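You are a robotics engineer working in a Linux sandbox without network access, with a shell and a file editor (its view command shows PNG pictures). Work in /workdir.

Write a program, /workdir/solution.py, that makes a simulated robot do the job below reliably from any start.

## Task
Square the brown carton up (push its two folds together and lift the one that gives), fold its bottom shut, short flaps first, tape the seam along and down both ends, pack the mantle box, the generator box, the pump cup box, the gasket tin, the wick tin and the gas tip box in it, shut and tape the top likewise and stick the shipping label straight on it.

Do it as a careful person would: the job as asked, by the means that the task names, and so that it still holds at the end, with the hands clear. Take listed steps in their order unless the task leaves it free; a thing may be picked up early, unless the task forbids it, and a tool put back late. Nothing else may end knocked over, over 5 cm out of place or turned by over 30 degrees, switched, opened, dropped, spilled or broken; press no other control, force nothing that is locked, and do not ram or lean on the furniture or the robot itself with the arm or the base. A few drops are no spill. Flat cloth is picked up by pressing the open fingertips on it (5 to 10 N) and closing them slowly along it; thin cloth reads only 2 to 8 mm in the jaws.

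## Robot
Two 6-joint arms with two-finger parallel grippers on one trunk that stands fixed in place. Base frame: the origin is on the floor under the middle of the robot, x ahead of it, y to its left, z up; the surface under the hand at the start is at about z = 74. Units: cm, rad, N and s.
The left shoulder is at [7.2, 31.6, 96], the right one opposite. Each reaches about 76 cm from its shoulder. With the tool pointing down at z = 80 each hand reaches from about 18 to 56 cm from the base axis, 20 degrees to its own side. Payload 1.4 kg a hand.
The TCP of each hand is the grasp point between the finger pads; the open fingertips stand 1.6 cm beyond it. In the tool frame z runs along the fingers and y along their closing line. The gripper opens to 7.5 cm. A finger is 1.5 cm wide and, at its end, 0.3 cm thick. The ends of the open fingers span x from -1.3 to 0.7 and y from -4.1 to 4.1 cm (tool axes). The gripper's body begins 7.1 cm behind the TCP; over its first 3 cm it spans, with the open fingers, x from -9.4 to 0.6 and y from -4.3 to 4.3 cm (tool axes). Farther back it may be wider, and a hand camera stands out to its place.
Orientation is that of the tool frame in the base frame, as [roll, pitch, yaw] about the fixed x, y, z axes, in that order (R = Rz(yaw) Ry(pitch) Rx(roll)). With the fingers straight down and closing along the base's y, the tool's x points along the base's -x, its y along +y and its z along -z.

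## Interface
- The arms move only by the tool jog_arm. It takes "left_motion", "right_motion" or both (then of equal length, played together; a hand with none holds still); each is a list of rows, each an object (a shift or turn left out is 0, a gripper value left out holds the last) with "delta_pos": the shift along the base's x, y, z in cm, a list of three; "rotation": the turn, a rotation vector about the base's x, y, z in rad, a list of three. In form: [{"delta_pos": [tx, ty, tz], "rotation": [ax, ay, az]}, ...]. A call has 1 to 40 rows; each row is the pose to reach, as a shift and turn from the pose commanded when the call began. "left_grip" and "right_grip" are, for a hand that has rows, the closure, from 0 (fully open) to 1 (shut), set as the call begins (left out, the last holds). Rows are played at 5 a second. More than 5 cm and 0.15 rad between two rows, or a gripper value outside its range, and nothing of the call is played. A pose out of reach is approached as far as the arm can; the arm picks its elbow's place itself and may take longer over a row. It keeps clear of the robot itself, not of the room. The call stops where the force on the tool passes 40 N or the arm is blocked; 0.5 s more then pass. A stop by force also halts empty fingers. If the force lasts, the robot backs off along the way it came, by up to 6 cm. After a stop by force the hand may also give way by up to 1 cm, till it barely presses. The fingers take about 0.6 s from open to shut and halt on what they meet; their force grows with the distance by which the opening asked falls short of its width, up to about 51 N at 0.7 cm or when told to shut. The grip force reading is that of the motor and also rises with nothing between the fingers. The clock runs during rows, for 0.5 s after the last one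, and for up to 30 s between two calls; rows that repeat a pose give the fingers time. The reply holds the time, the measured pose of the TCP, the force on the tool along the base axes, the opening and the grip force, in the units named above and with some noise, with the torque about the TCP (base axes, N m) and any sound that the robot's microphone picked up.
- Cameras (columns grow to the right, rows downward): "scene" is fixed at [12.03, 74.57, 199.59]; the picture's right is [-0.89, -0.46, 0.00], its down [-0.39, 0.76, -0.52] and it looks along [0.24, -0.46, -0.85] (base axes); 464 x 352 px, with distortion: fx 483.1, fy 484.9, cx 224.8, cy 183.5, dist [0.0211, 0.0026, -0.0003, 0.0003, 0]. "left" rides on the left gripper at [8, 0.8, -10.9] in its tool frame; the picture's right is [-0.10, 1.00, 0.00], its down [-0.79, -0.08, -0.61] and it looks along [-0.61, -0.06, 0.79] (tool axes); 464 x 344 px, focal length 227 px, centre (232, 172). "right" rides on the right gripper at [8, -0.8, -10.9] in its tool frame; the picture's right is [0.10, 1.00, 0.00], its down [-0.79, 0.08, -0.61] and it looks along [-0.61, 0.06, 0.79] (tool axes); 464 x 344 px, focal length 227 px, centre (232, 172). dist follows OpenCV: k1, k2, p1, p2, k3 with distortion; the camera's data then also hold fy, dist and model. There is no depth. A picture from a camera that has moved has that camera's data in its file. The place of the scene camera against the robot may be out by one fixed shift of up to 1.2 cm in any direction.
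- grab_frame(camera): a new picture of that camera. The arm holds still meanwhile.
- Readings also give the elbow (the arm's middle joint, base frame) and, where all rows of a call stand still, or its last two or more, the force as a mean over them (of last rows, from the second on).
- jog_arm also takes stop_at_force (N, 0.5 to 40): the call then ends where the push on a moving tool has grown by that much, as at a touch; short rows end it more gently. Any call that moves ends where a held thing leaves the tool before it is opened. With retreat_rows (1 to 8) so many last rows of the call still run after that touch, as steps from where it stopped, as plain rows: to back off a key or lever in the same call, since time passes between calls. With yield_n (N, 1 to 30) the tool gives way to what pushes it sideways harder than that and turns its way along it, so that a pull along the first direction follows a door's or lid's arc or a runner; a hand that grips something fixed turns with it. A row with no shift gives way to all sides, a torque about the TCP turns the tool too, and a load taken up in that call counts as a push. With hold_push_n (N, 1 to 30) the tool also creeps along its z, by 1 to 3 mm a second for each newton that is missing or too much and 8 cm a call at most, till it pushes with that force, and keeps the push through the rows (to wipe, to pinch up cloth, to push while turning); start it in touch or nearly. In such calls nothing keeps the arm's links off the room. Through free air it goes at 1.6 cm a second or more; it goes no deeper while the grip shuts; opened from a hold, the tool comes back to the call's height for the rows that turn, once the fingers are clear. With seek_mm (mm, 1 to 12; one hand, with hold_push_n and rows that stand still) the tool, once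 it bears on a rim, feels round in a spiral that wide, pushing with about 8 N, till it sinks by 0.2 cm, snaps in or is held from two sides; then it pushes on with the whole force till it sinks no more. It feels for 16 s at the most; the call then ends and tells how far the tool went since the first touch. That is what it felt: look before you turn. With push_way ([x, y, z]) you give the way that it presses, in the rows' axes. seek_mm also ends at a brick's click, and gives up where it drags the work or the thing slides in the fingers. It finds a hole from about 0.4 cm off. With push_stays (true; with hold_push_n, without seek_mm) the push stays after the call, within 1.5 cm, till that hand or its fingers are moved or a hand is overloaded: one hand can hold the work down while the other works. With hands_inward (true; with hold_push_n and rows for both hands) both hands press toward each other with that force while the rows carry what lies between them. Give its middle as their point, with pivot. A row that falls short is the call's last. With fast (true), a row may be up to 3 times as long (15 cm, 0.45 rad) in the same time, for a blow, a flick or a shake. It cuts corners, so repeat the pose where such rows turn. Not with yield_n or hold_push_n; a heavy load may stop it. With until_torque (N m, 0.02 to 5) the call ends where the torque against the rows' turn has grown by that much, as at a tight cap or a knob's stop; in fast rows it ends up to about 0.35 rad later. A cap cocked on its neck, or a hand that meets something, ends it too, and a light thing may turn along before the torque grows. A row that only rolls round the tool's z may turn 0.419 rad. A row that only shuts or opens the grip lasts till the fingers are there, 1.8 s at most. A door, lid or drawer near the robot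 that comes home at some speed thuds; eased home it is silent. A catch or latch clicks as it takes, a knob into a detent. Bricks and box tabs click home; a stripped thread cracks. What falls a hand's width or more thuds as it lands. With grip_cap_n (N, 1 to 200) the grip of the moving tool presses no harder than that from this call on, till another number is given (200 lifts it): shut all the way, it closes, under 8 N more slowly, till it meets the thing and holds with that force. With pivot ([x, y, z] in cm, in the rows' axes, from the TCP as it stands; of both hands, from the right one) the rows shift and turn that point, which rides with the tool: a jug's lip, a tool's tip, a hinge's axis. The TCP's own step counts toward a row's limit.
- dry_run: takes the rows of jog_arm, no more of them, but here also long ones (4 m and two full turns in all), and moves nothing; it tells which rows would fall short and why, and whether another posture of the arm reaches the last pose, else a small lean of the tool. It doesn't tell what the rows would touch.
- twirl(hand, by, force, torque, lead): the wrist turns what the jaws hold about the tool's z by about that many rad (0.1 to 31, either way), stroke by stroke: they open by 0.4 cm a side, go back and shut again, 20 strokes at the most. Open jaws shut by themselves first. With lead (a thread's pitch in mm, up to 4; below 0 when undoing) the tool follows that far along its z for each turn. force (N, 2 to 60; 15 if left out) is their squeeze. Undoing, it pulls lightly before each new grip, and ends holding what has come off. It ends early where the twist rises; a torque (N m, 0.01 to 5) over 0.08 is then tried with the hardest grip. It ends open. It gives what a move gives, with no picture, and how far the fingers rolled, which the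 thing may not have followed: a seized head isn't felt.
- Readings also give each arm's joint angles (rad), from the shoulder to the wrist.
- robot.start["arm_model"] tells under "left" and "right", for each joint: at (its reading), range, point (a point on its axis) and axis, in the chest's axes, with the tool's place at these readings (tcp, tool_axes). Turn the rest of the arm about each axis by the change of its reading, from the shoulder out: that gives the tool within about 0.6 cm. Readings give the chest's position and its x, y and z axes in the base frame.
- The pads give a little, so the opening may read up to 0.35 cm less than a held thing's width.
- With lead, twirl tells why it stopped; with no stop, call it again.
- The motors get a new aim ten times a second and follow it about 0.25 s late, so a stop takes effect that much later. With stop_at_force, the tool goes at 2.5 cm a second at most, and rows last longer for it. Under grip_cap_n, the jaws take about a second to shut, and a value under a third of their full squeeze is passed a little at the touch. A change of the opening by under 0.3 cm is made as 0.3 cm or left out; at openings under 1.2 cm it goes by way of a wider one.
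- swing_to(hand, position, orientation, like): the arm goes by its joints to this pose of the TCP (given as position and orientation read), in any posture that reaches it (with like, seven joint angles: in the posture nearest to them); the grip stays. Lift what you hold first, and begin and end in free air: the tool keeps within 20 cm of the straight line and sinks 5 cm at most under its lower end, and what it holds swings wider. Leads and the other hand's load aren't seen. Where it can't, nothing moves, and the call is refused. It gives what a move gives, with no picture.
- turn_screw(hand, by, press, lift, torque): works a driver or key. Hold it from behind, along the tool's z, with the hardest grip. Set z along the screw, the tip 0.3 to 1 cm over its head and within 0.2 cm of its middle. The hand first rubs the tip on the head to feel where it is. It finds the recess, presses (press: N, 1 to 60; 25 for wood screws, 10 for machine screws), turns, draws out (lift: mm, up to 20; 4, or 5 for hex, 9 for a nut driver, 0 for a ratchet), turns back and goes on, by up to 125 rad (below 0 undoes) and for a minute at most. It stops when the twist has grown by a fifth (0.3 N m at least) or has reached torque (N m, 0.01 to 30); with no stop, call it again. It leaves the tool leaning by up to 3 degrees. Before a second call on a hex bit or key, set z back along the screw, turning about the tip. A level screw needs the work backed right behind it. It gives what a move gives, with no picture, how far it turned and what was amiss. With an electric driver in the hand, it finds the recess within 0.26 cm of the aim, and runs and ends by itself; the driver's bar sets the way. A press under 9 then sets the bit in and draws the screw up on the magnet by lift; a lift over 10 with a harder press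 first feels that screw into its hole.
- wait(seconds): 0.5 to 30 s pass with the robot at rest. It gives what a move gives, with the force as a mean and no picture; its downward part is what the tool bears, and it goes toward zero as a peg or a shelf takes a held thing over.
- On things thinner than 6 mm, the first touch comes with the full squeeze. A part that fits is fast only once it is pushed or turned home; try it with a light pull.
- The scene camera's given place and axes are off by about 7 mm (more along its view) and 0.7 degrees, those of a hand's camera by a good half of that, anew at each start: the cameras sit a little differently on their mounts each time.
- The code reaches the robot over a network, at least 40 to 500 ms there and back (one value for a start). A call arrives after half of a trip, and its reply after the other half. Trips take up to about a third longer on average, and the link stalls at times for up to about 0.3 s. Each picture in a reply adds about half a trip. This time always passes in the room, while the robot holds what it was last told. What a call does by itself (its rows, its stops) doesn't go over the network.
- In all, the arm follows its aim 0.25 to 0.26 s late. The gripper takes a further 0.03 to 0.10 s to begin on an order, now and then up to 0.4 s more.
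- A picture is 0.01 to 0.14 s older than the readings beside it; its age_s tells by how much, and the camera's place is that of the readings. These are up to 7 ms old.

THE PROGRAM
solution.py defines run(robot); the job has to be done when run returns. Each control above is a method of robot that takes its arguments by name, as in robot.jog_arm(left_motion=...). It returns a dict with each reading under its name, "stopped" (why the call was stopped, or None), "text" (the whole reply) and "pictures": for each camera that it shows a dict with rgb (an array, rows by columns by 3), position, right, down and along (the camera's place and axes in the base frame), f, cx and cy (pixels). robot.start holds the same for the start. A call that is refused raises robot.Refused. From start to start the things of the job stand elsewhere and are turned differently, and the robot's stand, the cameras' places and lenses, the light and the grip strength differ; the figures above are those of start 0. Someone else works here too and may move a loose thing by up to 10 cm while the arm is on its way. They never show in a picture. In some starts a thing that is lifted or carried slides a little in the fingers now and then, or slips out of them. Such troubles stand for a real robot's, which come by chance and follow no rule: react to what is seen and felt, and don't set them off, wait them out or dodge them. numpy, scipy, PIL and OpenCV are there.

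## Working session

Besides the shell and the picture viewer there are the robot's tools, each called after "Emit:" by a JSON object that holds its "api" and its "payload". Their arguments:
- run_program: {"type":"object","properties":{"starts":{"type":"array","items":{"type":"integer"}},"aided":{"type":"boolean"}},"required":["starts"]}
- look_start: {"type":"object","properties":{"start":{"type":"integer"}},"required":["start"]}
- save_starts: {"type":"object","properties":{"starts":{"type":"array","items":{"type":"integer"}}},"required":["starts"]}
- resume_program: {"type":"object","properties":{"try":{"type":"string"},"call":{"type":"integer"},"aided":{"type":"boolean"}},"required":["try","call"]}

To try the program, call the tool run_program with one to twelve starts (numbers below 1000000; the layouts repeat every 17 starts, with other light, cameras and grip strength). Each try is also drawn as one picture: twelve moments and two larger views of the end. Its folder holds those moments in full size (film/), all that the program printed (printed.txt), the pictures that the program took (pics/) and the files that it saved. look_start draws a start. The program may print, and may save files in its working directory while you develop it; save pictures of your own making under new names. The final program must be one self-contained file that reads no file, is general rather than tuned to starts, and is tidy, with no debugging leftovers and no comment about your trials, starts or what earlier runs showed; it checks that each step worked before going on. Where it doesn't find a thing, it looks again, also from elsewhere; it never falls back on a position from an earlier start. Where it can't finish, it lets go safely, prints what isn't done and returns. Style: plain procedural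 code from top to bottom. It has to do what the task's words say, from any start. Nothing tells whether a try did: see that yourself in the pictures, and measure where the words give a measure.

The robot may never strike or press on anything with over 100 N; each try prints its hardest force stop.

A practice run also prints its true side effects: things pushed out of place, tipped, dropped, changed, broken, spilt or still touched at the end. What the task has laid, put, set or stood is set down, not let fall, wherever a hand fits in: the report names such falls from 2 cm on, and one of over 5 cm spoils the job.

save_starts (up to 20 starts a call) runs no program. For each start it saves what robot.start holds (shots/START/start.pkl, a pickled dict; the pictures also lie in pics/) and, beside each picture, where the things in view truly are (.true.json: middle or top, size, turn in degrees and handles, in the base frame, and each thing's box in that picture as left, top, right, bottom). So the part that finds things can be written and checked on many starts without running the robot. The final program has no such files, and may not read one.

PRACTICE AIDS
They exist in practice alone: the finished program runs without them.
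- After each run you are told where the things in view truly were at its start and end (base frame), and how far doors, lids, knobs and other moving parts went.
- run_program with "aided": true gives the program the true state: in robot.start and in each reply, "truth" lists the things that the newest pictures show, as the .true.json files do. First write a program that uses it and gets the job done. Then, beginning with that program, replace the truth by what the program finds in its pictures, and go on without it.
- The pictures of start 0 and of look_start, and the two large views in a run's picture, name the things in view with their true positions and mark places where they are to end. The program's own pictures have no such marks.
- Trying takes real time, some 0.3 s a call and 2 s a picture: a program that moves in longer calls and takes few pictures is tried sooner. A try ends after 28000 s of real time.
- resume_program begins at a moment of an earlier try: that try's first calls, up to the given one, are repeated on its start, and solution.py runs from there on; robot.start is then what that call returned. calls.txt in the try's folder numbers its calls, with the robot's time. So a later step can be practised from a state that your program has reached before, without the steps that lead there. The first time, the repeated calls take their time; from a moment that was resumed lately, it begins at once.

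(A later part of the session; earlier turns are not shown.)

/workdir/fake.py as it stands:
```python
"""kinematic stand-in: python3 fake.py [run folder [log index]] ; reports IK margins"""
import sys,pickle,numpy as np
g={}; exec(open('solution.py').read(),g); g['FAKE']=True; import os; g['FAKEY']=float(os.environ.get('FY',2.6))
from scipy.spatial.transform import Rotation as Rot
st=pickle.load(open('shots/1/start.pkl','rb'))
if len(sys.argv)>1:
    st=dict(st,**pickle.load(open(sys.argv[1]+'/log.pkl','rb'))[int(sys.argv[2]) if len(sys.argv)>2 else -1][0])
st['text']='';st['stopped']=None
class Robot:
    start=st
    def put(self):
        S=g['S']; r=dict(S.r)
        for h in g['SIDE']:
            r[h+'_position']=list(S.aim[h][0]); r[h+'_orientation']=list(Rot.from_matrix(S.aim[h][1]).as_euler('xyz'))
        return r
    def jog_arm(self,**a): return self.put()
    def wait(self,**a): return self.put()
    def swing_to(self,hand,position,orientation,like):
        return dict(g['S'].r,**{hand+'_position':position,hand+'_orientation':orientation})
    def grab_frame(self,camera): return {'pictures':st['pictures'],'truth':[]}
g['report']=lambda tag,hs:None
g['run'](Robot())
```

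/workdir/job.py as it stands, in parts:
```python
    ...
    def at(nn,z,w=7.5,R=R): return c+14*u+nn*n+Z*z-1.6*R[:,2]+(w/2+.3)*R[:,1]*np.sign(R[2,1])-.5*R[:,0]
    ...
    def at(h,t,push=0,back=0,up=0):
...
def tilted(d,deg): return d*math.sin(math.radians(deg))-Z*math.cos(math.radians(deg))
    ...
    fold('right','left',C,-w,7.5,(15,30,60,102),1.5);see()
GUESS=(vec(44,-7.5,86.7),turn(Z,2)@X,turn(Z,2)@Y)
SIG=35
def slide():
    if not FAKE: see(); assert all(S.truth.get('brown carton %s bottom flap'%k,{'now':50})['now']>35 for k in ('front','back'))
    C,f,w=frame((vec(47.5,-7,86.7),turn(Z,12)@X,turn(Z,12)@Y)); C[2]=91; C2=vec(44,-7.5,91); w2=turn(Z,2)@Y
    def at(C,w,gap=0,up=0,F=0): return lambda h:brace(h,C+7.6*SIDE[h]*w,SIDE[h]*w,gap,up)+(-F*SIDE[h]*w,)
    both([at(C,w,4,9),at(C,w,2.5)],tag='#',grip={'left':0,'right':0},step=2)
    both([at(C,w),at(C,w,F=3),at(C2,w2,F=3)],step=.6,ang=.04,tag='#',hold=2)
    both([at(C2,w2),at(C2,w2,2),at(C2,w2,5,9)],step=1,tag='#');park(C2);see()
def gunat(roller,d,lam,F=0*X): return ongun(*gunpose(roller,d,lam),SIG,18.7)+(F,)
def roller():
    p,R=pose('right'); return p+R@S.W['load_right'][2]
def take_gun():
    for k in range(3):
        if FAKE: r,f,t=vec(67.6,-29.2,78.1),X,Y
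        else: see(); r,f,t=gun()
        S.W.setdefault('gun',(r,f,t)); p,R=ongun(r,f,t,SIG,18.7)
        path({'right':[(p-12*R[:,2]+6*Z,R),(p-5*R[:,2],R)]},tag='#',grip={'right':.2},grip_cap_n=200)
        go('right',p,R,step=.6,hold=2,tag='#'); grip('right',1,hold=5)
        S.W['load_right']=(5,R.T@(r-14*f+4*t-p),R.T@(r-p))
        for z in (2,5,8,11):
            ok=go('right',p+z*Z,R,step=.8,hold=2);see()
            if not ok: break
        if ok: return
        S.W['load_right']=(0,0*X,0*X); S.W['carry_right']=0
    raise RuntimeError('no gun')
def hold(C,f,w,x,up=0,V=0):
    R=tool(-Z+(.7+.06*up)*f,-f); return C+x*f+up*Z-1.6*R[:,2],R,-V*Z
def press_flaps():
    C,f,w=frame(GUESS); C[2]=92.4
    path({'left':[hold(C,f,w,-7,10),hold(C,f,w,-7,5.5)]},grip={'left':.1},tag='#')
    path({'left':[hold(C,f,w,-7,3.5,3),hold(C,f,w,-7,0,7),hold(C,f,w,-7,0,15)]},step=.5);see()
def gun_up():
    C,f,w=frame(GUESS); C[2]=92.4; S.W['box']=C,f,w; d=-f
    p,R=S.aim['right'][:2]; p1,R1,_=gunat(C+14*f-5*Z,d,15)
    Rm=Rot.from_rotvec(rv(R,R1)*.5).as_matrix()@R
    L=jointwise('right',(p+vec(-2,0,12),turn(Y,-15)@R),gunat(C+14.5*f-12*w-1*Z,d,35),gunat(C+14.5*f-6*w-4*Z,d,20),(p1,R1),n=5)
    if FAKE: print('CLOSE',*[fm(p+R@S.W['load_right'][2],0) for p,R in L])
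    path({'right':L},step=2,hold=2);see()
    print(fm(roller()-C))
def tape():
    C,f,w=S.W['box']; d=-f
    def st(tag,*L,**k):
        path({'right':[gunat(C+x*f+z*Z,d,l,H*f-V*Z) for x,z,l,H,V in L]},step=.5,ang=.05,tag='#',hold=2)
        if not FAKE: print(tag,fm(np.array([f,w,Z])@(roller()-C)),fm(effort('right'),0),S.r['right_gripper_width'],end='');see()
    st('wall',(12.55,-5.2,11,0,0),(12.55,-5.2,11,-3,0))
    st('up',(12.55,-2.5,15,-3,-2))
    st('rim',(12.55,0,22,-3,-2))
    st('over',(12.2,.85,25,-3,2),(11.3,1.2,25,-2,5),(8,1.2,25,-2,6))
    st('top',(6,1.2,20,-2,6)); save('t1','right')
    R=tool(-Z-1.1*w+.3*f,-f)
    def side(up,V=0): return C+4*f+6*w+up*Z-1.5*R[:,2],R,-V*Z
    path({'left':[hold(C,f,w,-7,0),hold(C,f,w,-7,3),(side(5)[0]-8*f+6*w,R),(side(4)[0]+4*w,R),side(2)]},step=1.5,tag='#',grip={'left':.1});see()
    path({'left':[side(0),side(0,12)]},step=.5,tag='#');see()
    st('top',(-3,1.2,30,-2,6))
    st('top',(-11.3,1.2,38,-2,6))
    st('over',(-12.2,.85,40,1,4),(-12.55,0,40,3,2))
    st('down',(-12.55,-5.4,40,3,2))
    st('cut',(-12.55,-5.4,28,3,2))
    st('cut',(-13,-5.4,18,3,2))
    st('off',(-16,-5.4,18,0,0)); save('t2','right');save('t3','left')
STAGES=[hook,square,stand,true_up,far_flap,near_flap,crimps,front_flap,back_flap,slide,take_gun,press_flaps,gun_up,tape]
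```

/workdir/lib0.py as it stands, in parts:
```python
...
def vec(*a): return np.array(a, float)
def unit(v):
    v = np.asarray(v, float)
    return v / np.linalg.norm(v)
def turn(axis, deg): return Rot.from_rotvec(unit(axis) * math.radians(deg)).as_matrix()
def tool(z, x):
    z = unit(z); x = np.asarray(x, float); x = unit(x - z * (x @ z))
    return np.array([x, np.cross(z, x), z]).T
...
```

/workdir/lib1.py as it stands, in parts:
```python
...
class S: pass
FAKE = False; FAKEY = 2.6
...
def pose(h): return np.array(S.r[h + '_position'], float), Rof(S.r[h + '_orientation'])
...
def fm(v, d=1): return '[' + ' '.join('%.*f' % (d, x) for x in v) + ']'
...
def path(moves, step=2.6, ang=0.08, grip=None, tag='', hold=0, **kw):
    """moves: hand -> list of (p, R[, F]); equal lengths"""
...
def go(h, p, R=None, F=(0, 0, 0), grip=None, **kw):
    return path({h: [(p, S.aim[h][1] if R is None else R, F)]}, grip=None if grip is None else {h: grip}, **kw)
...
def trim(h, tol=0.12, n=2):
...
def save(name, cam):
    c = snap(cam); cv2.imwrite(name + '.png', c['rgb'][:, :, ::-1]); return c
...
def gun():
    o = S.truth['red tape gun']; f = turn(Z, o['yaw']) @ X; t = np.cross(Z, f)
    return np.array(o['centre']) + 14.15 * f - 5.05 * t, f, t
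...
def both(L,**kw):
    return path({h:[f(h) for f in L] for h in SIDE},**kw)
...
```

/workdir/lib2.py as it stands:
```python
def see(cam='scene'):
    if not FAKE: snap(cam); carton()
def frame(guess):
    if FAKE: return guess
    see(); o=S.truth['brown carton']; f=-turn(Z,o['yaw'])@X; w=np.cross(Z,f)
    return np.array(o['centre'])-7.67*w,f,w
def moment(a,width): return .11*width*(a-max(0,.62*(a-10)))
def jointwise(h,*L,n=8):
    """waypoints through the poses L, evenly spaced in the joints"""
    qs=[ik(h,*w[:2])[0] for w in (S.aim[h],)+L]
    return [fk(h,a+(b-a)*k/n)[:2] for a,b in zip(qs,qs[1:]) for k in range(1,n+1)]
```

```bash
cd /workdir && python3 - <<'E'
s=open('job.py').read()
s=s.replace("GUESS=(vec(44,-7.5,86.7)","GUESS=(vec(43,-7.5,86.7)")
a=s.index("def gun_up():"); b=s.index("def tape():")
s=s[:a]+'''def drag():
    for k in range(2):
        C,f,w=frame(GUESS); e=(GUESS[0]-C)*[1,1,0]
        if np.linalg.norm(e)<.5: break
        p,R,F=S.aim['left']; go('left',p+e,R,-6*Z+2*unit(e),step=.5,tag='#'); go('left',pose('left')[0]*[1,1,0]+p*[0,0,1],R,F,tag='#')
def gun_up():
    C,f,w=frame(GUESS); C[2]=92.4; S.W['box']=C,f,w; d=-f
    p,R=S.aim['right'][:2]
    L=jointwise('right',(p+vec(-4,0,8),turn(Y,-12)@R),gunat(C+15*f-12*w+9*Z,turn(Z,-5)@d,70),gunat(C+14.5*f+5*Z,d,50),n=6)
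    if FAKE: print('CLOSE',*[fm(p+R@S.W['load_right'][2],0) for p,R in L])
    path({'right':L},step=2,hold=2);see()
    path({'right':[gunat(C+14.5*f,d,30),gunat(C+14.5*f-5*Z,d,12)]},step=1,hold=2);see()
    print(fm(roller()-C)); save('t0','right'); save('t0','left')
'''+s[b:]
s=s.replace("press_flaps,gun_up","press_flaps,drag,gun_up")
open('job.py','w').write(s)
E
python3 mk.py runs/073_start1 press_flaps
```

```text
-- drag 147
-- gun_up 147
CLOSE [68 -29 91] [67 -29 93] [66 -29 95] [66 -29 97] [65 -29 99] [64 -30 101] [64 -29 102] [64 -28 102] [63 -27 102] [62 -25 101] [61 -22 101] [58 -19 101] [59 -17 101] [59 -15 100] [59 -13 99] [58 -11 99] [58 -9 98] [57 -7 97]
MARGIN 0.05 right  148 [56.3 -7.0 106.3] [0.14 0.97 0.52 1.31 0.64 1.74]
-- tape 151
CLOSE 1.4 pair 50 call 154 row 11/14 [35.3 -5.2 87.1] [44.3 -7.2 110.7]
CLOSE 1.4 pair 50 call 155 row 0/4 [35.3 -5.2 87.1] [44.5 -7.1 110.6]
CLOSE -0.2 pair 50 call 157 row 1/33 [35.1 -6.0 89.2] [44.4 -7.1 110.9]
MARGIN 0.07 right # 165 [23.9 -8.2 105.7] [0.33 -0.56 2.42 0.65 0.75 1.99]
resume call 147
```

Emit:
{"api": "resume_program", "payload": {"try": "runs/073_start1", "call": 147, "aided": true}}

```text
start 1: the program ran to its end; ended at 374 s after 44 calls; force stops 0; side effects: or gun is still touched; or carton right is still touched; picture: runs/075_start1/film.png
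truly, at the start (base frame, cm): brown carton middle [51.4, 10.1, 74.2], turned -88.0 degrees; mantle box middle [43.4, 39.2, 76.7], turned 67.0 degrees; brown carton inside top [46.9, 9.9, 81.8], turned -88.0 degrees; generator box middle [63.7, 32.1, 76.4], turned 68.0 degrees; pump cup box middle [47.1, 49.1, 76.6], turned 72.0 degrees; gasket tin middle [53.0, 35.1, 76.4], turned 67.0 degrees; wick tin middle [56.9, 45.4, 76.8], turned 72.0 degrees; gas tip box middle [67.6, 42.4, 76.5], turned 72.0 degrees; shipping label middle [54.4, -39.9, 82.7], turned -89.0 degrees; brown carton back bottom flap middle [43.0, -5.2, 75.1], turned to 0.0 degrees (shut 90.0, open 0.0); brown carton front bottom flap middle [42.5, 9.8, 74.2], turned to 0.0 degrees (shut 90.0, open 0.0); brown carton left bottom flap middle [42.8, 13.3, 74.8], turned to 0.0 degrees (shut 90.0, open 0.0); brown carton back wall middle [51.9, -4.9, 75.1], turned to 178.0 degrees (shut 90.0, open 0.0); brown carton left wall middle [51.3, 13.6, 74.8], turned to 2.0 degrees (shut 90.0, open 0.0); brown carton back top flap middle [60.7, -4.7, 75.1], turned to 0.0 degrees (shut 90.0, open 0.0); red tape gun middle [53.5, -24.4, 78.1], turned 1.0 degrees
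truly, at the end (base frame, cm): brown carton middle [30.9, 1.8, 85.9], turned 169.0 degrees; mantle box middle [43.4, 39.2, 76.7], turned 67.0 degrees; brown carton inside top [27.8, -5.4, 90.2], turned 169.0 degrees; generator box middle [63.7, 32.1, 76.4], turned 68.0 degrees; pump cup box middle [47.1, 49.1, 76.6], turned 72.0 degrees; gasket tin middle [53.0, 35.1, 76.4], turned 67.0 degrees; wick tin middle [56.9, 45.4, 76.8], turned 72.0 degrees; gas tip box middle [67.6, 42.4, 76.5], turned 72.0 degrees; shipping label middle [54.4, -39.9, 82.7], turned -89.0 degrees; red tape gun middle [29.6, -7.1, 106.4], turned 3.0 degrees; brown carton left wall middle [39.5, -7.6, 90.0], turned to 88.7 degrees (shut 90.0, open 0.0); brown carton left bottom flap middle [35.1, -6.7, 91.8], turned to 110.5 degrees (shut 90.0, open 0.0); brown carton front top flap middle [34.0, 1.1, 77.7], turned to 0.2 degrees (shut 90.0, open 0.0); brown carton back bottom flap middle [25.6, -9.7, 92.9], turned to 50.7 degrees (shut 90.0, open 0.0); brown carton front bottom flap middle [27.6, 0.0, 93.4], turned to 40.7 degrees (shut 90.0, open 0.0); brown carton back wall middle [27.7, -13.2, 86.0], turned to 91.3 degrees (shut 90.0, open 0.0)
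truly, parts that move: brown carton back bottom flap turns from 90 (shut) to 0 (open) degrees: 0 at the start, 0 to 86 on the way, 50.7 at the end; brown carton front bottom flap turns from 90 (shut) to 0 (open) degrees: 0 at the start, 0 to 90.5 on the way, 40.7 at the end; brown carton left bottom flap turns from 90 (shut) to 0 (open) degrees: 0 at the start, 0 to 118.8 on the way, 110.5 at the end; brown carton back wall turns from 90 (shut) to 0 (open) degrees: 178 at the start, 90.6 to 178 on the way, 91.3 at the end; brown carton left wall turns from 90 (shut) to 0 (open) degrees: 2 at the start, 2 to 90.4 on the way, 88.7 at the end; brown carton back top flap turns from 90 (shut) to 0 (open) degrees: 0 at the start, 0 to 0 on the way, 0 at the end; brown carton right bottom flap turns from 90 (shut) to 0 (open) degrees: 90 at the start, 89.5 to 92.4 on the way, 92.4 at the end; brown carton right wall turns from 90 (shut) to 0 (open) degrees: 88.9 at the start, 88.8 to 89.4 on the way, 88.8 at the end
gun [54.7 -25.7 89.2] y3 t1
-- gun_up 153
   T 154 rbf=90 bbf=85 fbf=90 lbf=94 | carton [42.2 -0.2 89.1] y-178 t90 | gun [54.7 -25.8 89.2] y3 t1
155  r p[44.8 -7.7 112.9] e[0.4 0.1 1.3] a[0 0 -1] F[-5 -1 -7] w2.18  the left forearm leant on something, up to 5 N
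   T 156 rbf=90 bbf=86 fbf=90 lbf=94 | carton [41.6 -0.6 89.4] y-179 t90 | gun [49.5 -6.7 110.9] y3 t91
157  r p[56.3 -7.4 107.9] e[0.5 0.0 1.6] a[-1 -0 -1] F[-4 0 -4] w2.18  
   T 158 rbf=90 bbf=86 fbf=90 lbf=94 | carton [41.6 -0.6 89.4] y-179 t90 | gun [59.0 -6.4 103.4] y1 t90
[15.0 0.2 -3.4]
-- tape 160
wall [12.9 -0.0 -3.6] [-0 3 -3] 2.18   T 162 rbf=92 bbf=86 fbf=90 lbf=94 | carton [41.3 -0.6 89.5] y-179 t90 | gun [57.4 -6.5 103.1] y3 t90
up [11.7 0.5 -0.6] [1 4 -3] 2.18   T 164 rbf=92 bbf=86 fbf=90 lbf=94 | carton [40.9 -0.5 89.6] y-179 t90 | gun [55.6 -6.3 106.2] y9 t92
rim [10.8 0.8 1.8] [2 4 -3] 2.18   T 166 rbf=92 bbf=86 fbf=90 lbf=94 | carton [40.9 -0.5 89.7] y-179 t90 | gun [53.3 -6.2 108.7] y9 t93
over [9.7 -1.8 1.0] [-1 3 -7] 2.18   T 168 rbf=92 bbf=85 fbf=90 lbf=94 | carton [39.4 -0.6 90.1] y-179 t90 | gun [50.6 -7.7 107.8] y-5 t88
top [8.9 -1.9 1.6] [-3 2 -5] 2.18   T 170 rbf=92 bbf=86 fbf=90 lbf=94 | carton [39.1 -0.6 90.2] y-179 t90 | gun [50.4 -7.7 108.5] y-7 t88
172 # l p[45.9 -1.0 95.3] e[-0.1 -0.3 -0.1] a[-0 1 0] F[-0 2 1] w6.78  heard: rip, snap
   T 173 lw=88 lbf=94 fbf=53 bbf=49 | carton [30.2 1.9 85.7] y173 t93 | gun [47.2 -8.0 105.3] y-24 t86
   T 175 lw=88 lbf=94 fbf=53 bbf=49 | carton [30.2 1.9 85.7] y173 t93 | gun [47.2 -8.0 105.3] y-24 t86
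top [-3.5 -2.0 0.0] [2 6 -10] 2.18   T 177 lw=89 lbf=94 fbf=53 | carton [28.2 3.3 84.8] y-179 t89 | gun [37.1 -8.2 106.7] y-7 t88
top [-7.3 -1.9 4.1] [1 7 -12] 2.18   T 179 lw=90 lbf=94 fbf=53 bbf=45 | carton [28.7 2.7 85.0] y179 t89 | gun [28.9 -8.3 109.7] y-3 t89
over [-7.2 -1.9 5.0] [7 8 -9] 2.18   T 181 lw=90 lbf=94 fbf=53 bbf=44 | carton [28.8 2.6 85.0] y179 t88 | gun [27.6 -8.4 109.6] y-3 t90
down [-6.4 -0.3 2.9] [11 11 -12] 2.18   T 183 lw=89 lbf=94 bbf=45 fbf=53 | carton [28.3 3.2 84.8] y-179 t90 | gun [27.3 -7.5 107.3] y0 t93
cut [-8.2 0.6 -0.8] [4 4 -7] 2.18   T 185 lw=89 lbf=118 bbf=48 fbf=42 | carton [29.8 2.5 85.6] y175 t92 | gun [29.3 -6.7 105.4] y4 t92
cut [-7.7 0.5 -1.4] [2 3 -6] 2.18   T 187 lw=89 lbf=119 bbf=53 fbf=39 | carton [30.5 2.5 85.9] y174 t92 | gun [31.9 -6.6 105.4] y4 t92
off [-9.9 0.4 -0.2] [3 9 -13] 2.18   T 189 lw=89 lbf=111 bbf=51 fbf=41 | carton [30.9 1.8 85.9] y169 t89 | gun [29.6 -7.1 106.4] y3 t92
```

View /workdir/runs/075_start1/film.png

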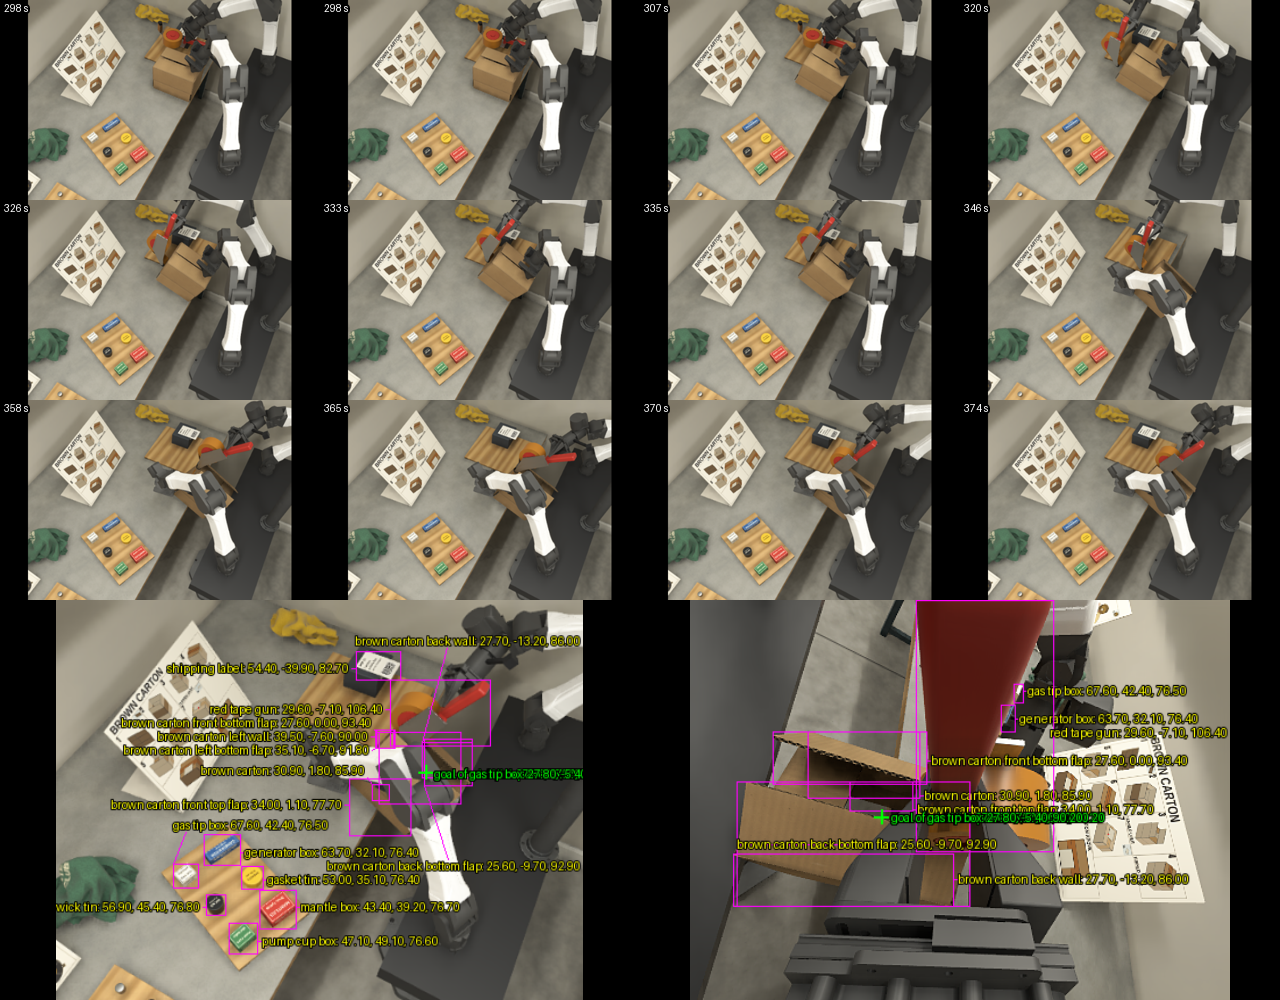

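```bash
cd /workdir && head -8 runs/075_start1/printed.txt; ls runs/075_start1/*.png
```

```text
-- drag 147
   T 148 rbf=90 bbf=83 fbf=90 | carton [46.0 0.0 86.6] y-178 t90 | gun [54.7 -25.7 89.1] y3 t1
   T 151 rbf=90 bbf=85 fbf=90 lbf=94 | carton [43.5 -0.2 88.4] y-178 t90 | gun [54.7 -25.7 89.2] y3 t1
-- gun_up 153
   T 154 rbf=90 bbf=85 fbf=90 lbf=94 | carton [42.2 -0.2 89.1] y-178 t90 | gun [54.7 -25.8 89.2] y3 t1
155  r p[44.8 -7.7 112.9] e[0.4 0.1 1.3] a[0 0 -1] F[-5 -1 -7] w2.18  the left forearm leant on something, up to 5 N
   T 156 rbf=90 bbf=86 fbf=90 lbf=94 | carton [41.6 -0.6 89.4] y-179 t90 | gun [49.5 -6.7 110.9] y3 t91
157  r p[56.3 -7.4 107.9] e[0.5 0.0 1.6] a[-1 -0 -1] F[-4 0 -4] w2.18  
runs/075_start1/film.png
runs/075_start1/t0.png
runs/075_start1/t1.png
runs/075_start1/t2.png
runs/075_start1/t3.png
```

```bash
cd /workdir; python3 - <<'E'
import cv2,glob,numpy as np
fs=sorted(glob.glob('runs/075_start1/film/*.png'))
ims=[cv2.imread(f) for f in fs]; print(ims[0].shape)
H,W=ims[0].shape[:2]
cr=[cv2.resize(ims[i][0:int(H*.55),int(W*.4):int(W*.85)],None,fx=2.6*464/W,fy=2.6*464/W,interpolation=cv2.INTER_CUBIC) for i in (0,4,8,9)]
t=[cv2.resize(cv2.imread('runs/075_start1/t%d.png'%i),cr[0].shape[1::-1]) for i in (0,1)]
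cv2.imwrite('v/m.png',np.vstack([np.hstack(cr[:3]),np.hstack([cr[3]]+t)]))
E
```

```text
(400, 640, 3)
```

View /workdir/v/m.png

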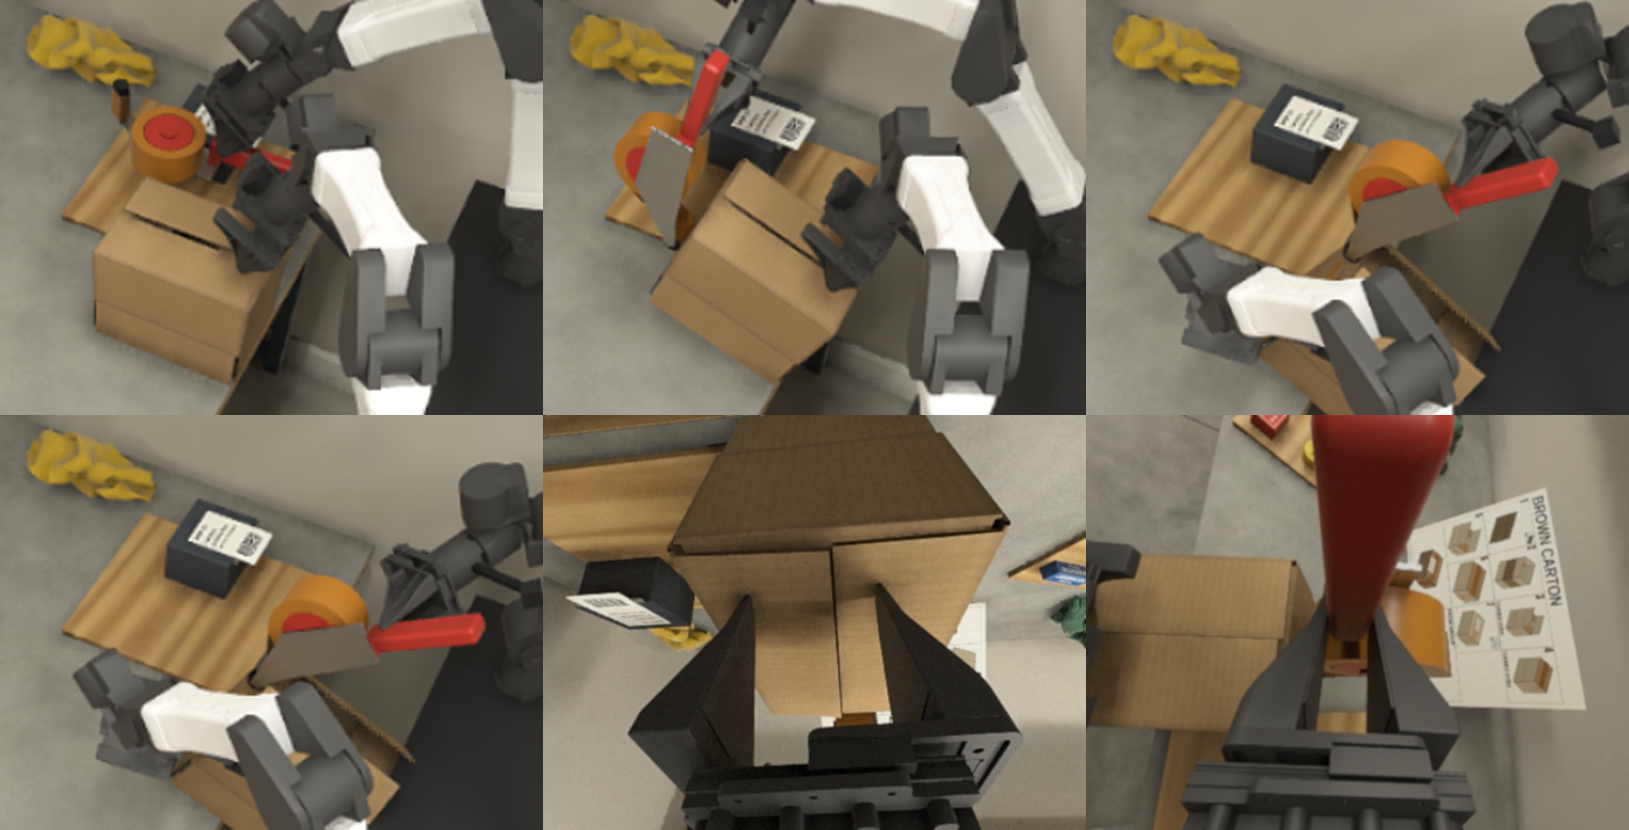

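```bash
cd /workdir && python3 - <<'E'
s=open('job.py').read()
s=s.replace("GUESS=(vec(43,-7.5,86.7)","GUESS=(vec(43.5,-7.5,86.7)").replace("C2=vec(44,-7.5,91)","C2=vec(43.5,-7.5,91)")
s=s.replace("""    both([at(C2,w2),at(C2,w2,2),""","""    C3,f3,w3=frame(GUESS); C2+=(GUESS[0]-C3)*[1,1,0]
    both([at(C2,w2,F=3)],step=.6,ang=.04,tag='#',hold=2)
    both([at(C2,w2),at(C2,w2,2),""")
s=s.replace("hold(C,f,w,-7,","hold(C,f,w,-3,").replace("press_flaps,drag,gun_up","press_flaps,gun_up")
s=s.replace("hold(C,f,w,-3,0,15)","hold(C,f,w,-3,0,12)")
s=s.replace("""    path({'right':L},step=2,hold=2);see()
""","""    path({'right':L},step=2,hold=2);trim('right');see()
""")
s=s.replace("gunat(C+14.5*f-5*Z,d,12)]},step=1,hold=2);see()","gunat(C+14*f-5*Z,d,12)]},step=1,hold=2);trim('right');see()")
s=s.replace("st('top',(6,1.2,20,-2,6))","st('top',(7,1.2,20,-2,6))")
s=s.replace("for z in (2,5,8,11):","for z in (3,11):")
open('job.py','w').write(s)
E
python3 mk.py runs/072_start1 back_flap
```

```text
-- slide 116
MARGIN 0.03 right # 116 [50.3 -20.1 99.8] [-0.10 0.24 1.96 0.31 0.34 -2.03]
-- take_gun 121
-- press_flaps 126
-- gun_up 128
CLOSE [67 -29 91] [66 -29 93] [66 -29 95] [65 -29 97] [64 -29 99] [63 -29 101] [64 -29 101] [64 -28 101] [63 -27 101] [63 -24 101] [61 -22 101] [59 -19 101] [59 -17 101] [59 -15 100] [59 -13 99] [59 -11 99] [59 -9 98] [58 -7 97]
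MARGIN 0.05 right  129 [56.3 -7.1 106.3] [0.14 0.97 0.52 1.31 0.64 1.74]
-- tape 132
MARGIN 0.08 right # 132 [56.0 -7.1 106.2] [0.14 0.93 0.59 1.28 0.64 1.74]
CLOSE 0.3 pair 50 call 135 row 10/14 [37.1 -5.6 88.1] [45.3 -7.2 110.8]
CLOSE 0.4 pair 50 call 136 row 0/4 [37.1 -5.6 88.1] [45.7 -7.3 110.6]
CLOSE -0.6 pair 50 call 138 row 1/31 [37.9 -6.2 89.5] [46.0 -7.4 110.9]
resume call 116
```

Emit:
{"api": "resume_program", "payload": {"try": "runs/072_start1", "call": 116, "aided": true}}

```text
start 1: the program crashed; ended at 259 s after 10 calls; force stops 0; side effects: none; picture: runs/076_start1/film.png
truly, at the start (base frame, cm): brown carton middle [51.4, 10.1, 74.2], turned -88.0 degrees; mantle box middle [43.4, 39.2, 76.7], turned 67.0 degrees; brown carton inside top [46.9, 9.9, 81.8], turned -88.0 degrees; generator box middle [63.7, 32.1, 76.4], turned 68.0 degrees; pump cup box middle [47.1, 49.1, 76.6], turned 72.0 degrees; gasket tin middle [53.0, 35.1, 76.4], turned 67.0 degrees; wick tin middle [56.9, 45.4, 76.8], turned 72.0 degrees; gas tip box middle [67.6, 42.4, 76.5], turned 72.0 degrees; shipping label middle [54.4, -39.9, 82.7], turned -89.0 degrees; brown carton back bottom flap middle [43.0, -5.2, 75.1], turned to 0.0 degrees (shut 90.0, open 0.0); brown carton front bottom flap middle [42.5, 9.8, 74.2], turned to 0.0 degrees (shut 90.0, open 0.0); brown carton left bottom flap middle [42.8, 13.3, 74.8], turned to 0.0 degrees (shut 90.0, open 0.0); brown carton back wall middle [51.9, -4.9, 75.1], turned to 178.0 degrees (shut 90.0, open 0.0); brown carton left wall middle [51.3, 13.6, 74.8], turned to 2.0 degrees (shut 90.0, open 0.0); brown carton back top flap middle [60.7, -4.7, 75.1], turned to 0.0 degrees (shut 90.0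, open 0.0); red tape gun middle [53.5, -24.4, 78.1], turned 1.0 degrees
truly, at the end (base frame, cm): brown carton middle [44.0, 0.0, 86.6], turned -179.0 degrees; mantle box middle [43.4, 39.2, 76.7], turned 67.0 degrees; generator box middle [63.7, 32.1, 76.4], turned 68.0 degrees; pump cup box middle [47.1, 49.1, 76.6], turned 72.0 degrees; gasket tin middle [53.0, 35.1, 76.4], turned 67.0 degrees; wick tin middle [56.9, 45.4, 76.8], turned 72.0 degrees; gas tip box middle [67.6, 42.4, 76.5], turned 72.0 degrees; shipping label middle [54.4, -39.9, 82.7], turned -89.0 degrees; brown carton front bottom flap middle [44.0, -2.8, 94.3], turned to 47.6 degrees (shut 90.0, open 0.0); brown carton back bottom flap middle [44.0, -12.5, 94.3], turned to 47.5 degrees (shut 90.0, open 0.0); brown carton back wall middle [44.1, -15.4, 86.6], turned to 91.0 degrees (shut 90.0, open 0.0); brown carton right bottom flap middle [36.7, -7.9, 91.5], turned to 87.6 degrees (shut 90.0, open 0.0); brown carton right wall middle [32.8, -7.9, 86.6], turned to 89.0 degrees (shut 90.0, open 0.0); brown carton left bottom flap middle [51.4, -7.4, 91.0], turned to 94.5 degrees (shut 90.0, open 0.0); brown carton back top flap middle [44.1, -15.3, 77.8], turned to 0.1 degrees (shut 90.0, open 0.0); brown carton front top flap middle [44.0, 0.0, 77.8], turned to 0.7 degrees (shut 90.0, open 0.0)
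truly, parts that move: brown carton back bottom flap turns from 90 (shut) to 0 (open) degrees: 0 at the start, -6.3 to 90.3 on the way, 47.5 at the end; brown carton front bottom flap turns from 90 (shut) to 0 (open) degrees: 0 at the start, 0 to 90.3 on the way, 47.6 at the end; brown carton left bottom flap turns from 90 (shut) to 0 (open) degrees: 0 at the start, 0 to 172 on the way, 94.5 at the end; brown carton back wall turns from 90 (shut) to 0 (open) degrees: 178 at the start, 91 to 178 on the way, 91 at the end; brown carton left wall turns from 90 (shut) to 0 (open) degrees: 2 at the start, 2 to 89 on the way, 89 at the end; brown carton back top flap turns from 90 (shut) to 0 (open) degrees: 0 at the start, 0 to 0.1 on the way, 0.1 at the end; brown carton right bottom flap turns from 90 (shut) to 0 (open) degrees: 44.4 at the start, 44.4 to 160.7 on the way, 87.6 at the end; brown carton right wall turns from 90 (shut) to 0 (open) degrees: 87.2 at the start, 87.2 to 89 on the way, 89 at the end
-- slide 116
   T 117 fbf=48 bbf=48 rbf=88 lbf=95 lw=89 | carton [48.2 1.2 86.6] y-170 t90
   T 118 fbf=48 bbf=48 rbf=88 lbf=95 lw=89 | carton [48.2 1.2 86.6] y-170 t90
   T 121 fbf=48 bbf=48 rbf=88 lbf=94 lw=89 | carton [45.8 0.1 86.6] y-178 t90
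   T 125 fbf=48 bbf=48 rbf=88 lbf=94 lw=89 | carton [44.0 0.0 86.6] y-179 t90
-- take_gun 125
   T 126 fbf=48 bbf=48 rbf=88 lbf=94 lw=89 | carton [44.0 0.0 86.6] y-179 t90
Traceback (most recent call last):
  File "solution.py", line 447, in run
    print('--',f.__name__,S.n); f()
                                ~^^
  File "solution.py", line 383, in take_gun
    else: see(); r,f,t=gun()
                       ~~~^^
  File "solution.py", line 202, in gun
    o = S.truth['red tape gun']; f = turn(Z, o['yaw']) @ X; t = np.cross(Z, f)
        ~~~~~~~^^^^^^^^^^^^^^^^
KeyError: 'red tape gun'
```

```bash
cd /workdir && python3 - <<'E'
s=open('job.py').read()
s=s.replace("""        else: see(); r,f,t=gun()
""","""        else:
            go('right',vec(44,-28,96),tool(vec(.35,0,-1),-X),tag='#',grip=0); see('right'); r,f,t=gun()
""")
open('job.py','w').write(s)
E
python3 mk.py runs/076_start1 slide | tail -1
```

```text
resume call 125
```

Emit:
{"api": "resume_program", "payload": {"try": "runs/076_start1", "call": 125, "aided": true}}

```text
start 1: the program crashed; ended at 296 s after 16 calls; force stops 0; side effects: or gun is still touched; or carton back bottom is still touched; or carton front bottom is still touched; picture: runs/077_start1/film.png
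truly, at the start (base frame, cm): brown carton middle [51.4, 10.1, 74.2], turned -88.0 degrees; mantle box middle [43.4, 39.2, 76.7], turned 67.0 degrees; brown carton inside top [46.9, 9.9, 81.8], turned -88.0 degrees; generator box middle [63.7, 32.1, 76.4], turned 68.0 degrees; pump cup box middle [47.1, 49.1, 76.6], turned 72.0 degrees; gasket tin middle [53.0, 35.1, 76.4], turned 67.0 degrees; wick tin middle [56.9, 45.4, 76.8], turned 72.0 degrees; gas tip box middle [67.6, 42.4, 76.5], turned 72.0 degrees; shipping label middle [54.4, -39.9, 82.7], turned -89.0 degrees; brown carton back bottom flap middle [43.0, -5.2, 75.1], turned to 0.0 degrees (shut 90.0, open 0.0); brown carton front bottom flap middle [42.5, 9.8, 74.2], turned to 0.0 degrees (shut 90.0, open 0.0); brown carton left bottom flap middle [42.8, 13.3, 74.8], turned to 0.0 degrees (shut 90.0, open 0.0); brown carton back wall middle [51.9, -4.9, 75.1], turned to 178.0 degrees (shut 90.0, open 0.0); brown carton left wall middle [51.3, 13.6, 74.8], turned to 2.0 degrees (shut 90.0, open 0.0); brown carton back top flap middle [60.7, -4.7, 75.1], turned to 0.0 degrees (shut 90.0, open 0.0); red tape gun middle [53.5, -24.4, 78.1], turned 1.0 degrees
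truly, at the end (base frame, cm): brown carton middle [47.2, 4.3, 86.6], turned -174.0 degrees; mantle box middle [43.4, 39.2, 76.7], turned 67.0 degrees; brown carton inside top [48.1, -3.4, 91.1], turned -174.0 degrees; generator box middle [63.7, 32.1, 76.4], turned 68.0 degrees; pump cup box middle [47.1, 49.1, 76.6], turned 72.0 degrees; gasket tin middle [53.0, 35.1, 76.4], turned 67.0 degrees; wick tin middle [56.9, 45.4, 76.8], turned 72.0 degrees; gas tip box middle [67.6, 42.4, 76.5], turned 72.0 degrees; brown carton right bottom flap middle [40.7, -4.2, 91.4], turned to 89.3 degrees (shut 90.0, open 0.0); brown carton back bottom flap middle [48.4, -7.5, 93.1], turned to 69.4 degrees (shut 90.0, open 0.0); brown carton front bottom flap middle [47.6, 0.5, 92.0], turned to 84.9 degrees (shut 90.0, open 0.0); red tape gun middle [52.6, -11.8, 106.4], turned 10.0 degrees; brown carton right wall middle [36.9, -4.6, 86.6], turned to 89.5 degrees (shut 90.0, open 0.0); brown carton back wall middle [48.8, -11.0, 86.6], turned to 90.5 degrees (shut 90.0, open 0.0); brown carton left bottom flap middle [55.3, -2.6, 91.0], turned to 94.5 degrees (shut 90.0, open 0.0); brown carton right top flap middle [36.9, -4.6, 78.1], turned to 0.8 degrees (shut 90.0, open 0.0)
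truly, parts that move: brown carton back bottom flap turns from 90 (shut) to 0 (open) degrees: 0 at the start, 0 to 77.4 on the way, 69.4 at the end; brown carton front bottom flap turns from 90 (shut) to 0 (open) degrees: 0 at the start, 0 to 87 on the way, 84.9 at the end; brown carton left bottom flap turns from 90 (shut) to 0 (open) degrees: 0 at the start, 0 to 94.7 on the way, 94.5 at the end; brown carton back wall turns from 90 (shut) to 0 (open) degrees: 178 at the start, 90.5 to 178 on the way, 90.5 at the end; brown carton left wall turns from 90 (shut) to 0 (open) degrees: 2 at the start, 2 to 89 on the way, 89 at the end; brown carton back top flap turns from 90 (shut) to 0 (open) degrees: 0 at the start, 0 to 0.6 on the way, 0.6 at the end; brown carton right bottom flap turns from 90 (shut) to 0 (open) degrees: 87.9 at the start, 87.6 to 89.5 on the way, 89.3 at the end; brown carton right wall turns from 90 (shut) to 0 (open) degrees: 88.6 at the start, 88.6 to 89.5 on the way, 89.5 at the end
-- take_gun 125
   T 127 bbf=48 fbf=48 lbf=94 | carton [44.0 0.0 86.6] y-179 t90
130 grip r p[49.0 -26.7 78.1] e[0.0 -0.0 -0.0] a[0 -0 0] F[-3 1 1] w2.18  
131  r p[48.5 -26.9 80.7] e[-0.4 -0.2 -0.4] a[-0 1 0] F[-1 0 -8] w2.18  
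   T 132 fbf=48 bbf=48 | carton [44.0 0.0 86.6] y-179 t90 | gun [53.0 -25.0 80.4] y1 t2
133  r p[49.1 -26.8 89.1] e[0.1 -0.1 -0.0] a[0 -0 1] F[-1 0 -7] w2.18  
   T 134 bbf=48 fbf=48 lbf=94 | carton [44.0 0.0 86.6] y-179 t90 | gun [53.6 -25.0 88.9] y1 t1
-- press_flaps 134
   T 135 bbf=48 fbf=48 lbf=94 | carton [44.0 0.0 86.6] y-179 t90 | gun [53.6 -25.0 88.9] y1 t1
137  l p[40.2 -8.2 93.6] e[-0.0 -0.5 -0.1] a[-0 0 0] F[0 -0 12] w6.73  
   T 138 rbf=90 bbf=77 fbf=87 lbf=94 | carton [44.0 0.0 86.6] y-179 t90 | gun [53.6 -25.0 89.0] y1 t1
-- gun_up 138
   T 139 rbf=90 bbf=77 fbf=87 lbf=94 | carton [44.0 0.0 86.6] y-179 t90 | gun [53.6 -25.0 89.0] y1 t1
140  r p[47.7 -11.7 108.0] e[1.6 -4.1 -3.5] a[-7 -2 -5] F[-12 -20 -14] w2.23  the left forearm leant on something, up to 21 N
Traceback (most recent call last):
  File "solution.py", line 448, in run
    print('--',f.__name__,S.n); f()
                                ~^^
  File "solution.py", line 411, in gun_up
    path({'right':L},step=2,hold=2);trim('right');see()
                                    ~~~~^^^^^^^^^
  File "solution.py", line 162, in trim
    go(h, *S.aim[h], tag='fix')
    ~~^^^^^^^^^^^^^^^^^^^^^^^^^
  File "solution.py", line 152, in go
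    return path({h: [(p, S.aim[h][1] if R is None else R, F)]}, grip=None if grip is None else {h: grip}, **kw)
  File "solution.py", line 145, in path
    S.r = S.robot.jog_arm(**a); S.n += 1
          ~~~~~~~~~~~~~~~^^^^^
Refused: row 1 steps farther than a row can; nothing moved
```

```bash
cd /workdir; python3 - <<'E'
s=open('job.py').read()
a=s.index("def hold("); b=s.index("def gun_up():")
s=s[:a]+'''def hold(C,f,w,y,up=0,V=0,x=-1):
    R=tool(tilted(unit(-w+.2*f),54),f); return C+x*f+y*w+(up+.15)*Z-1.6*R[:,2],R,-V*Z
def press_flaps():
    C,f,w=frame(GUESS); C[2]=92.4
    path({'left':[hold(C,f,w,3,10),hold(C,f,w,-3.2,6)]},grip={'left':1},tag='#')
    path({'left':[hold(C,f,w,-3,3.5,2),hold(C,f,w,-2.5,0,5),hold(C,f,w,-2,0,9)]},step=.5);see()
'''+s[b:]
a=s.index("    R=tool(-Z-1.1*w+.3*f,-f)"); b=s.index("    st('top',(-3,")
s=s[:a]+'''    path({'left':[hold(C,f,w,-2),hold(C,f,w,-1,2),hold(C,f,w,5.5,2)]},step=1.5,tag='#');see()
    path({'left':[hold(C,f,w,5.5,0,0,2),hold(C,f,w,5.5,0,9,2)]},step=.5,tag='#');see()
'''+s[b:]
s=s.replace("st('top',(7,1.2,20,-2,6))","st('top',(5,1.2,22,-2,6))")
open('job.py','w').write(s)
E
python3 mk.py runs/077_start1 take_gun
```

```text
-- press_flaps 134
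MARGIN -0.09 left # 134 [42.1 -3.3 103.5] [0.63 0.12 1.85 0.36 1.02 -2.15]
MARGIN -0.02 left  135 [42.3 -8.3 93.5] [0.73 0.37 1.98 -0.05 1.09 -2.08]
-- gun_up 136
CLOSE [67 -29 91] [67 -29 93] [66 -29 95] [65 -29 97] [64 -29 99] [63 -29 101] [64 -29 101] [64 -28 101] [63 -27 101] [63 -25 101] [61 -22 101] [59 -19 101] [59 -17 101] [59 -15 100] [59 -13 99] [59 -11 99] [59 -9 98] [58 -7 97]
MARGIN 0.05 right  137 [56.3 -7.1 106.3] [0.14 0.97 0.52 1.31 0.64 1.74]
-- tape 140
MARGIN 0.08 right # 140 [56.0 -7.1 106.2] [0.14 0.93 0.59 1.28 0.64 1.74]
MARGIN -0.14 left # 146 [42.0 -0.8 95.5] [0.57 0.17 2.13 0.06 0.97 -2.20]
MARGIN -0.18 left # 147 [45.0 -0.7 93.5] [0.52 0.30 2.05 0.03 0.94 -2.24]
resume call 134
```

```bash
cd /workdir && sed -i 's/R=tool(tilted(unit(-w+.2\*f),54),f)/R=tool(tilted(unit(-w+.45*f),54),-f-.45*w)/' job.py && python3 mk.py runs/077_start1 take_gun | grep -v "^CLOSE \["
```

```text
-- press_flaps 134
-- gun_up 136
MARGIN 0.05 right  137 [56.3 -7.1 106.3] [0.14 0.97 0.52 1.31 0.64 1.74]
-- tape 140
MARGIN 0.08 right # 140 [56.0 -7.1 106.2] [0.14 0.93 0.59 1.28 0.64 1.74]
CLOSE -1.3 pair 34 call 146 row 5/12 [42.2 -7.8 95.4] [42.6 -7.3 111.1]
resume call 134
```

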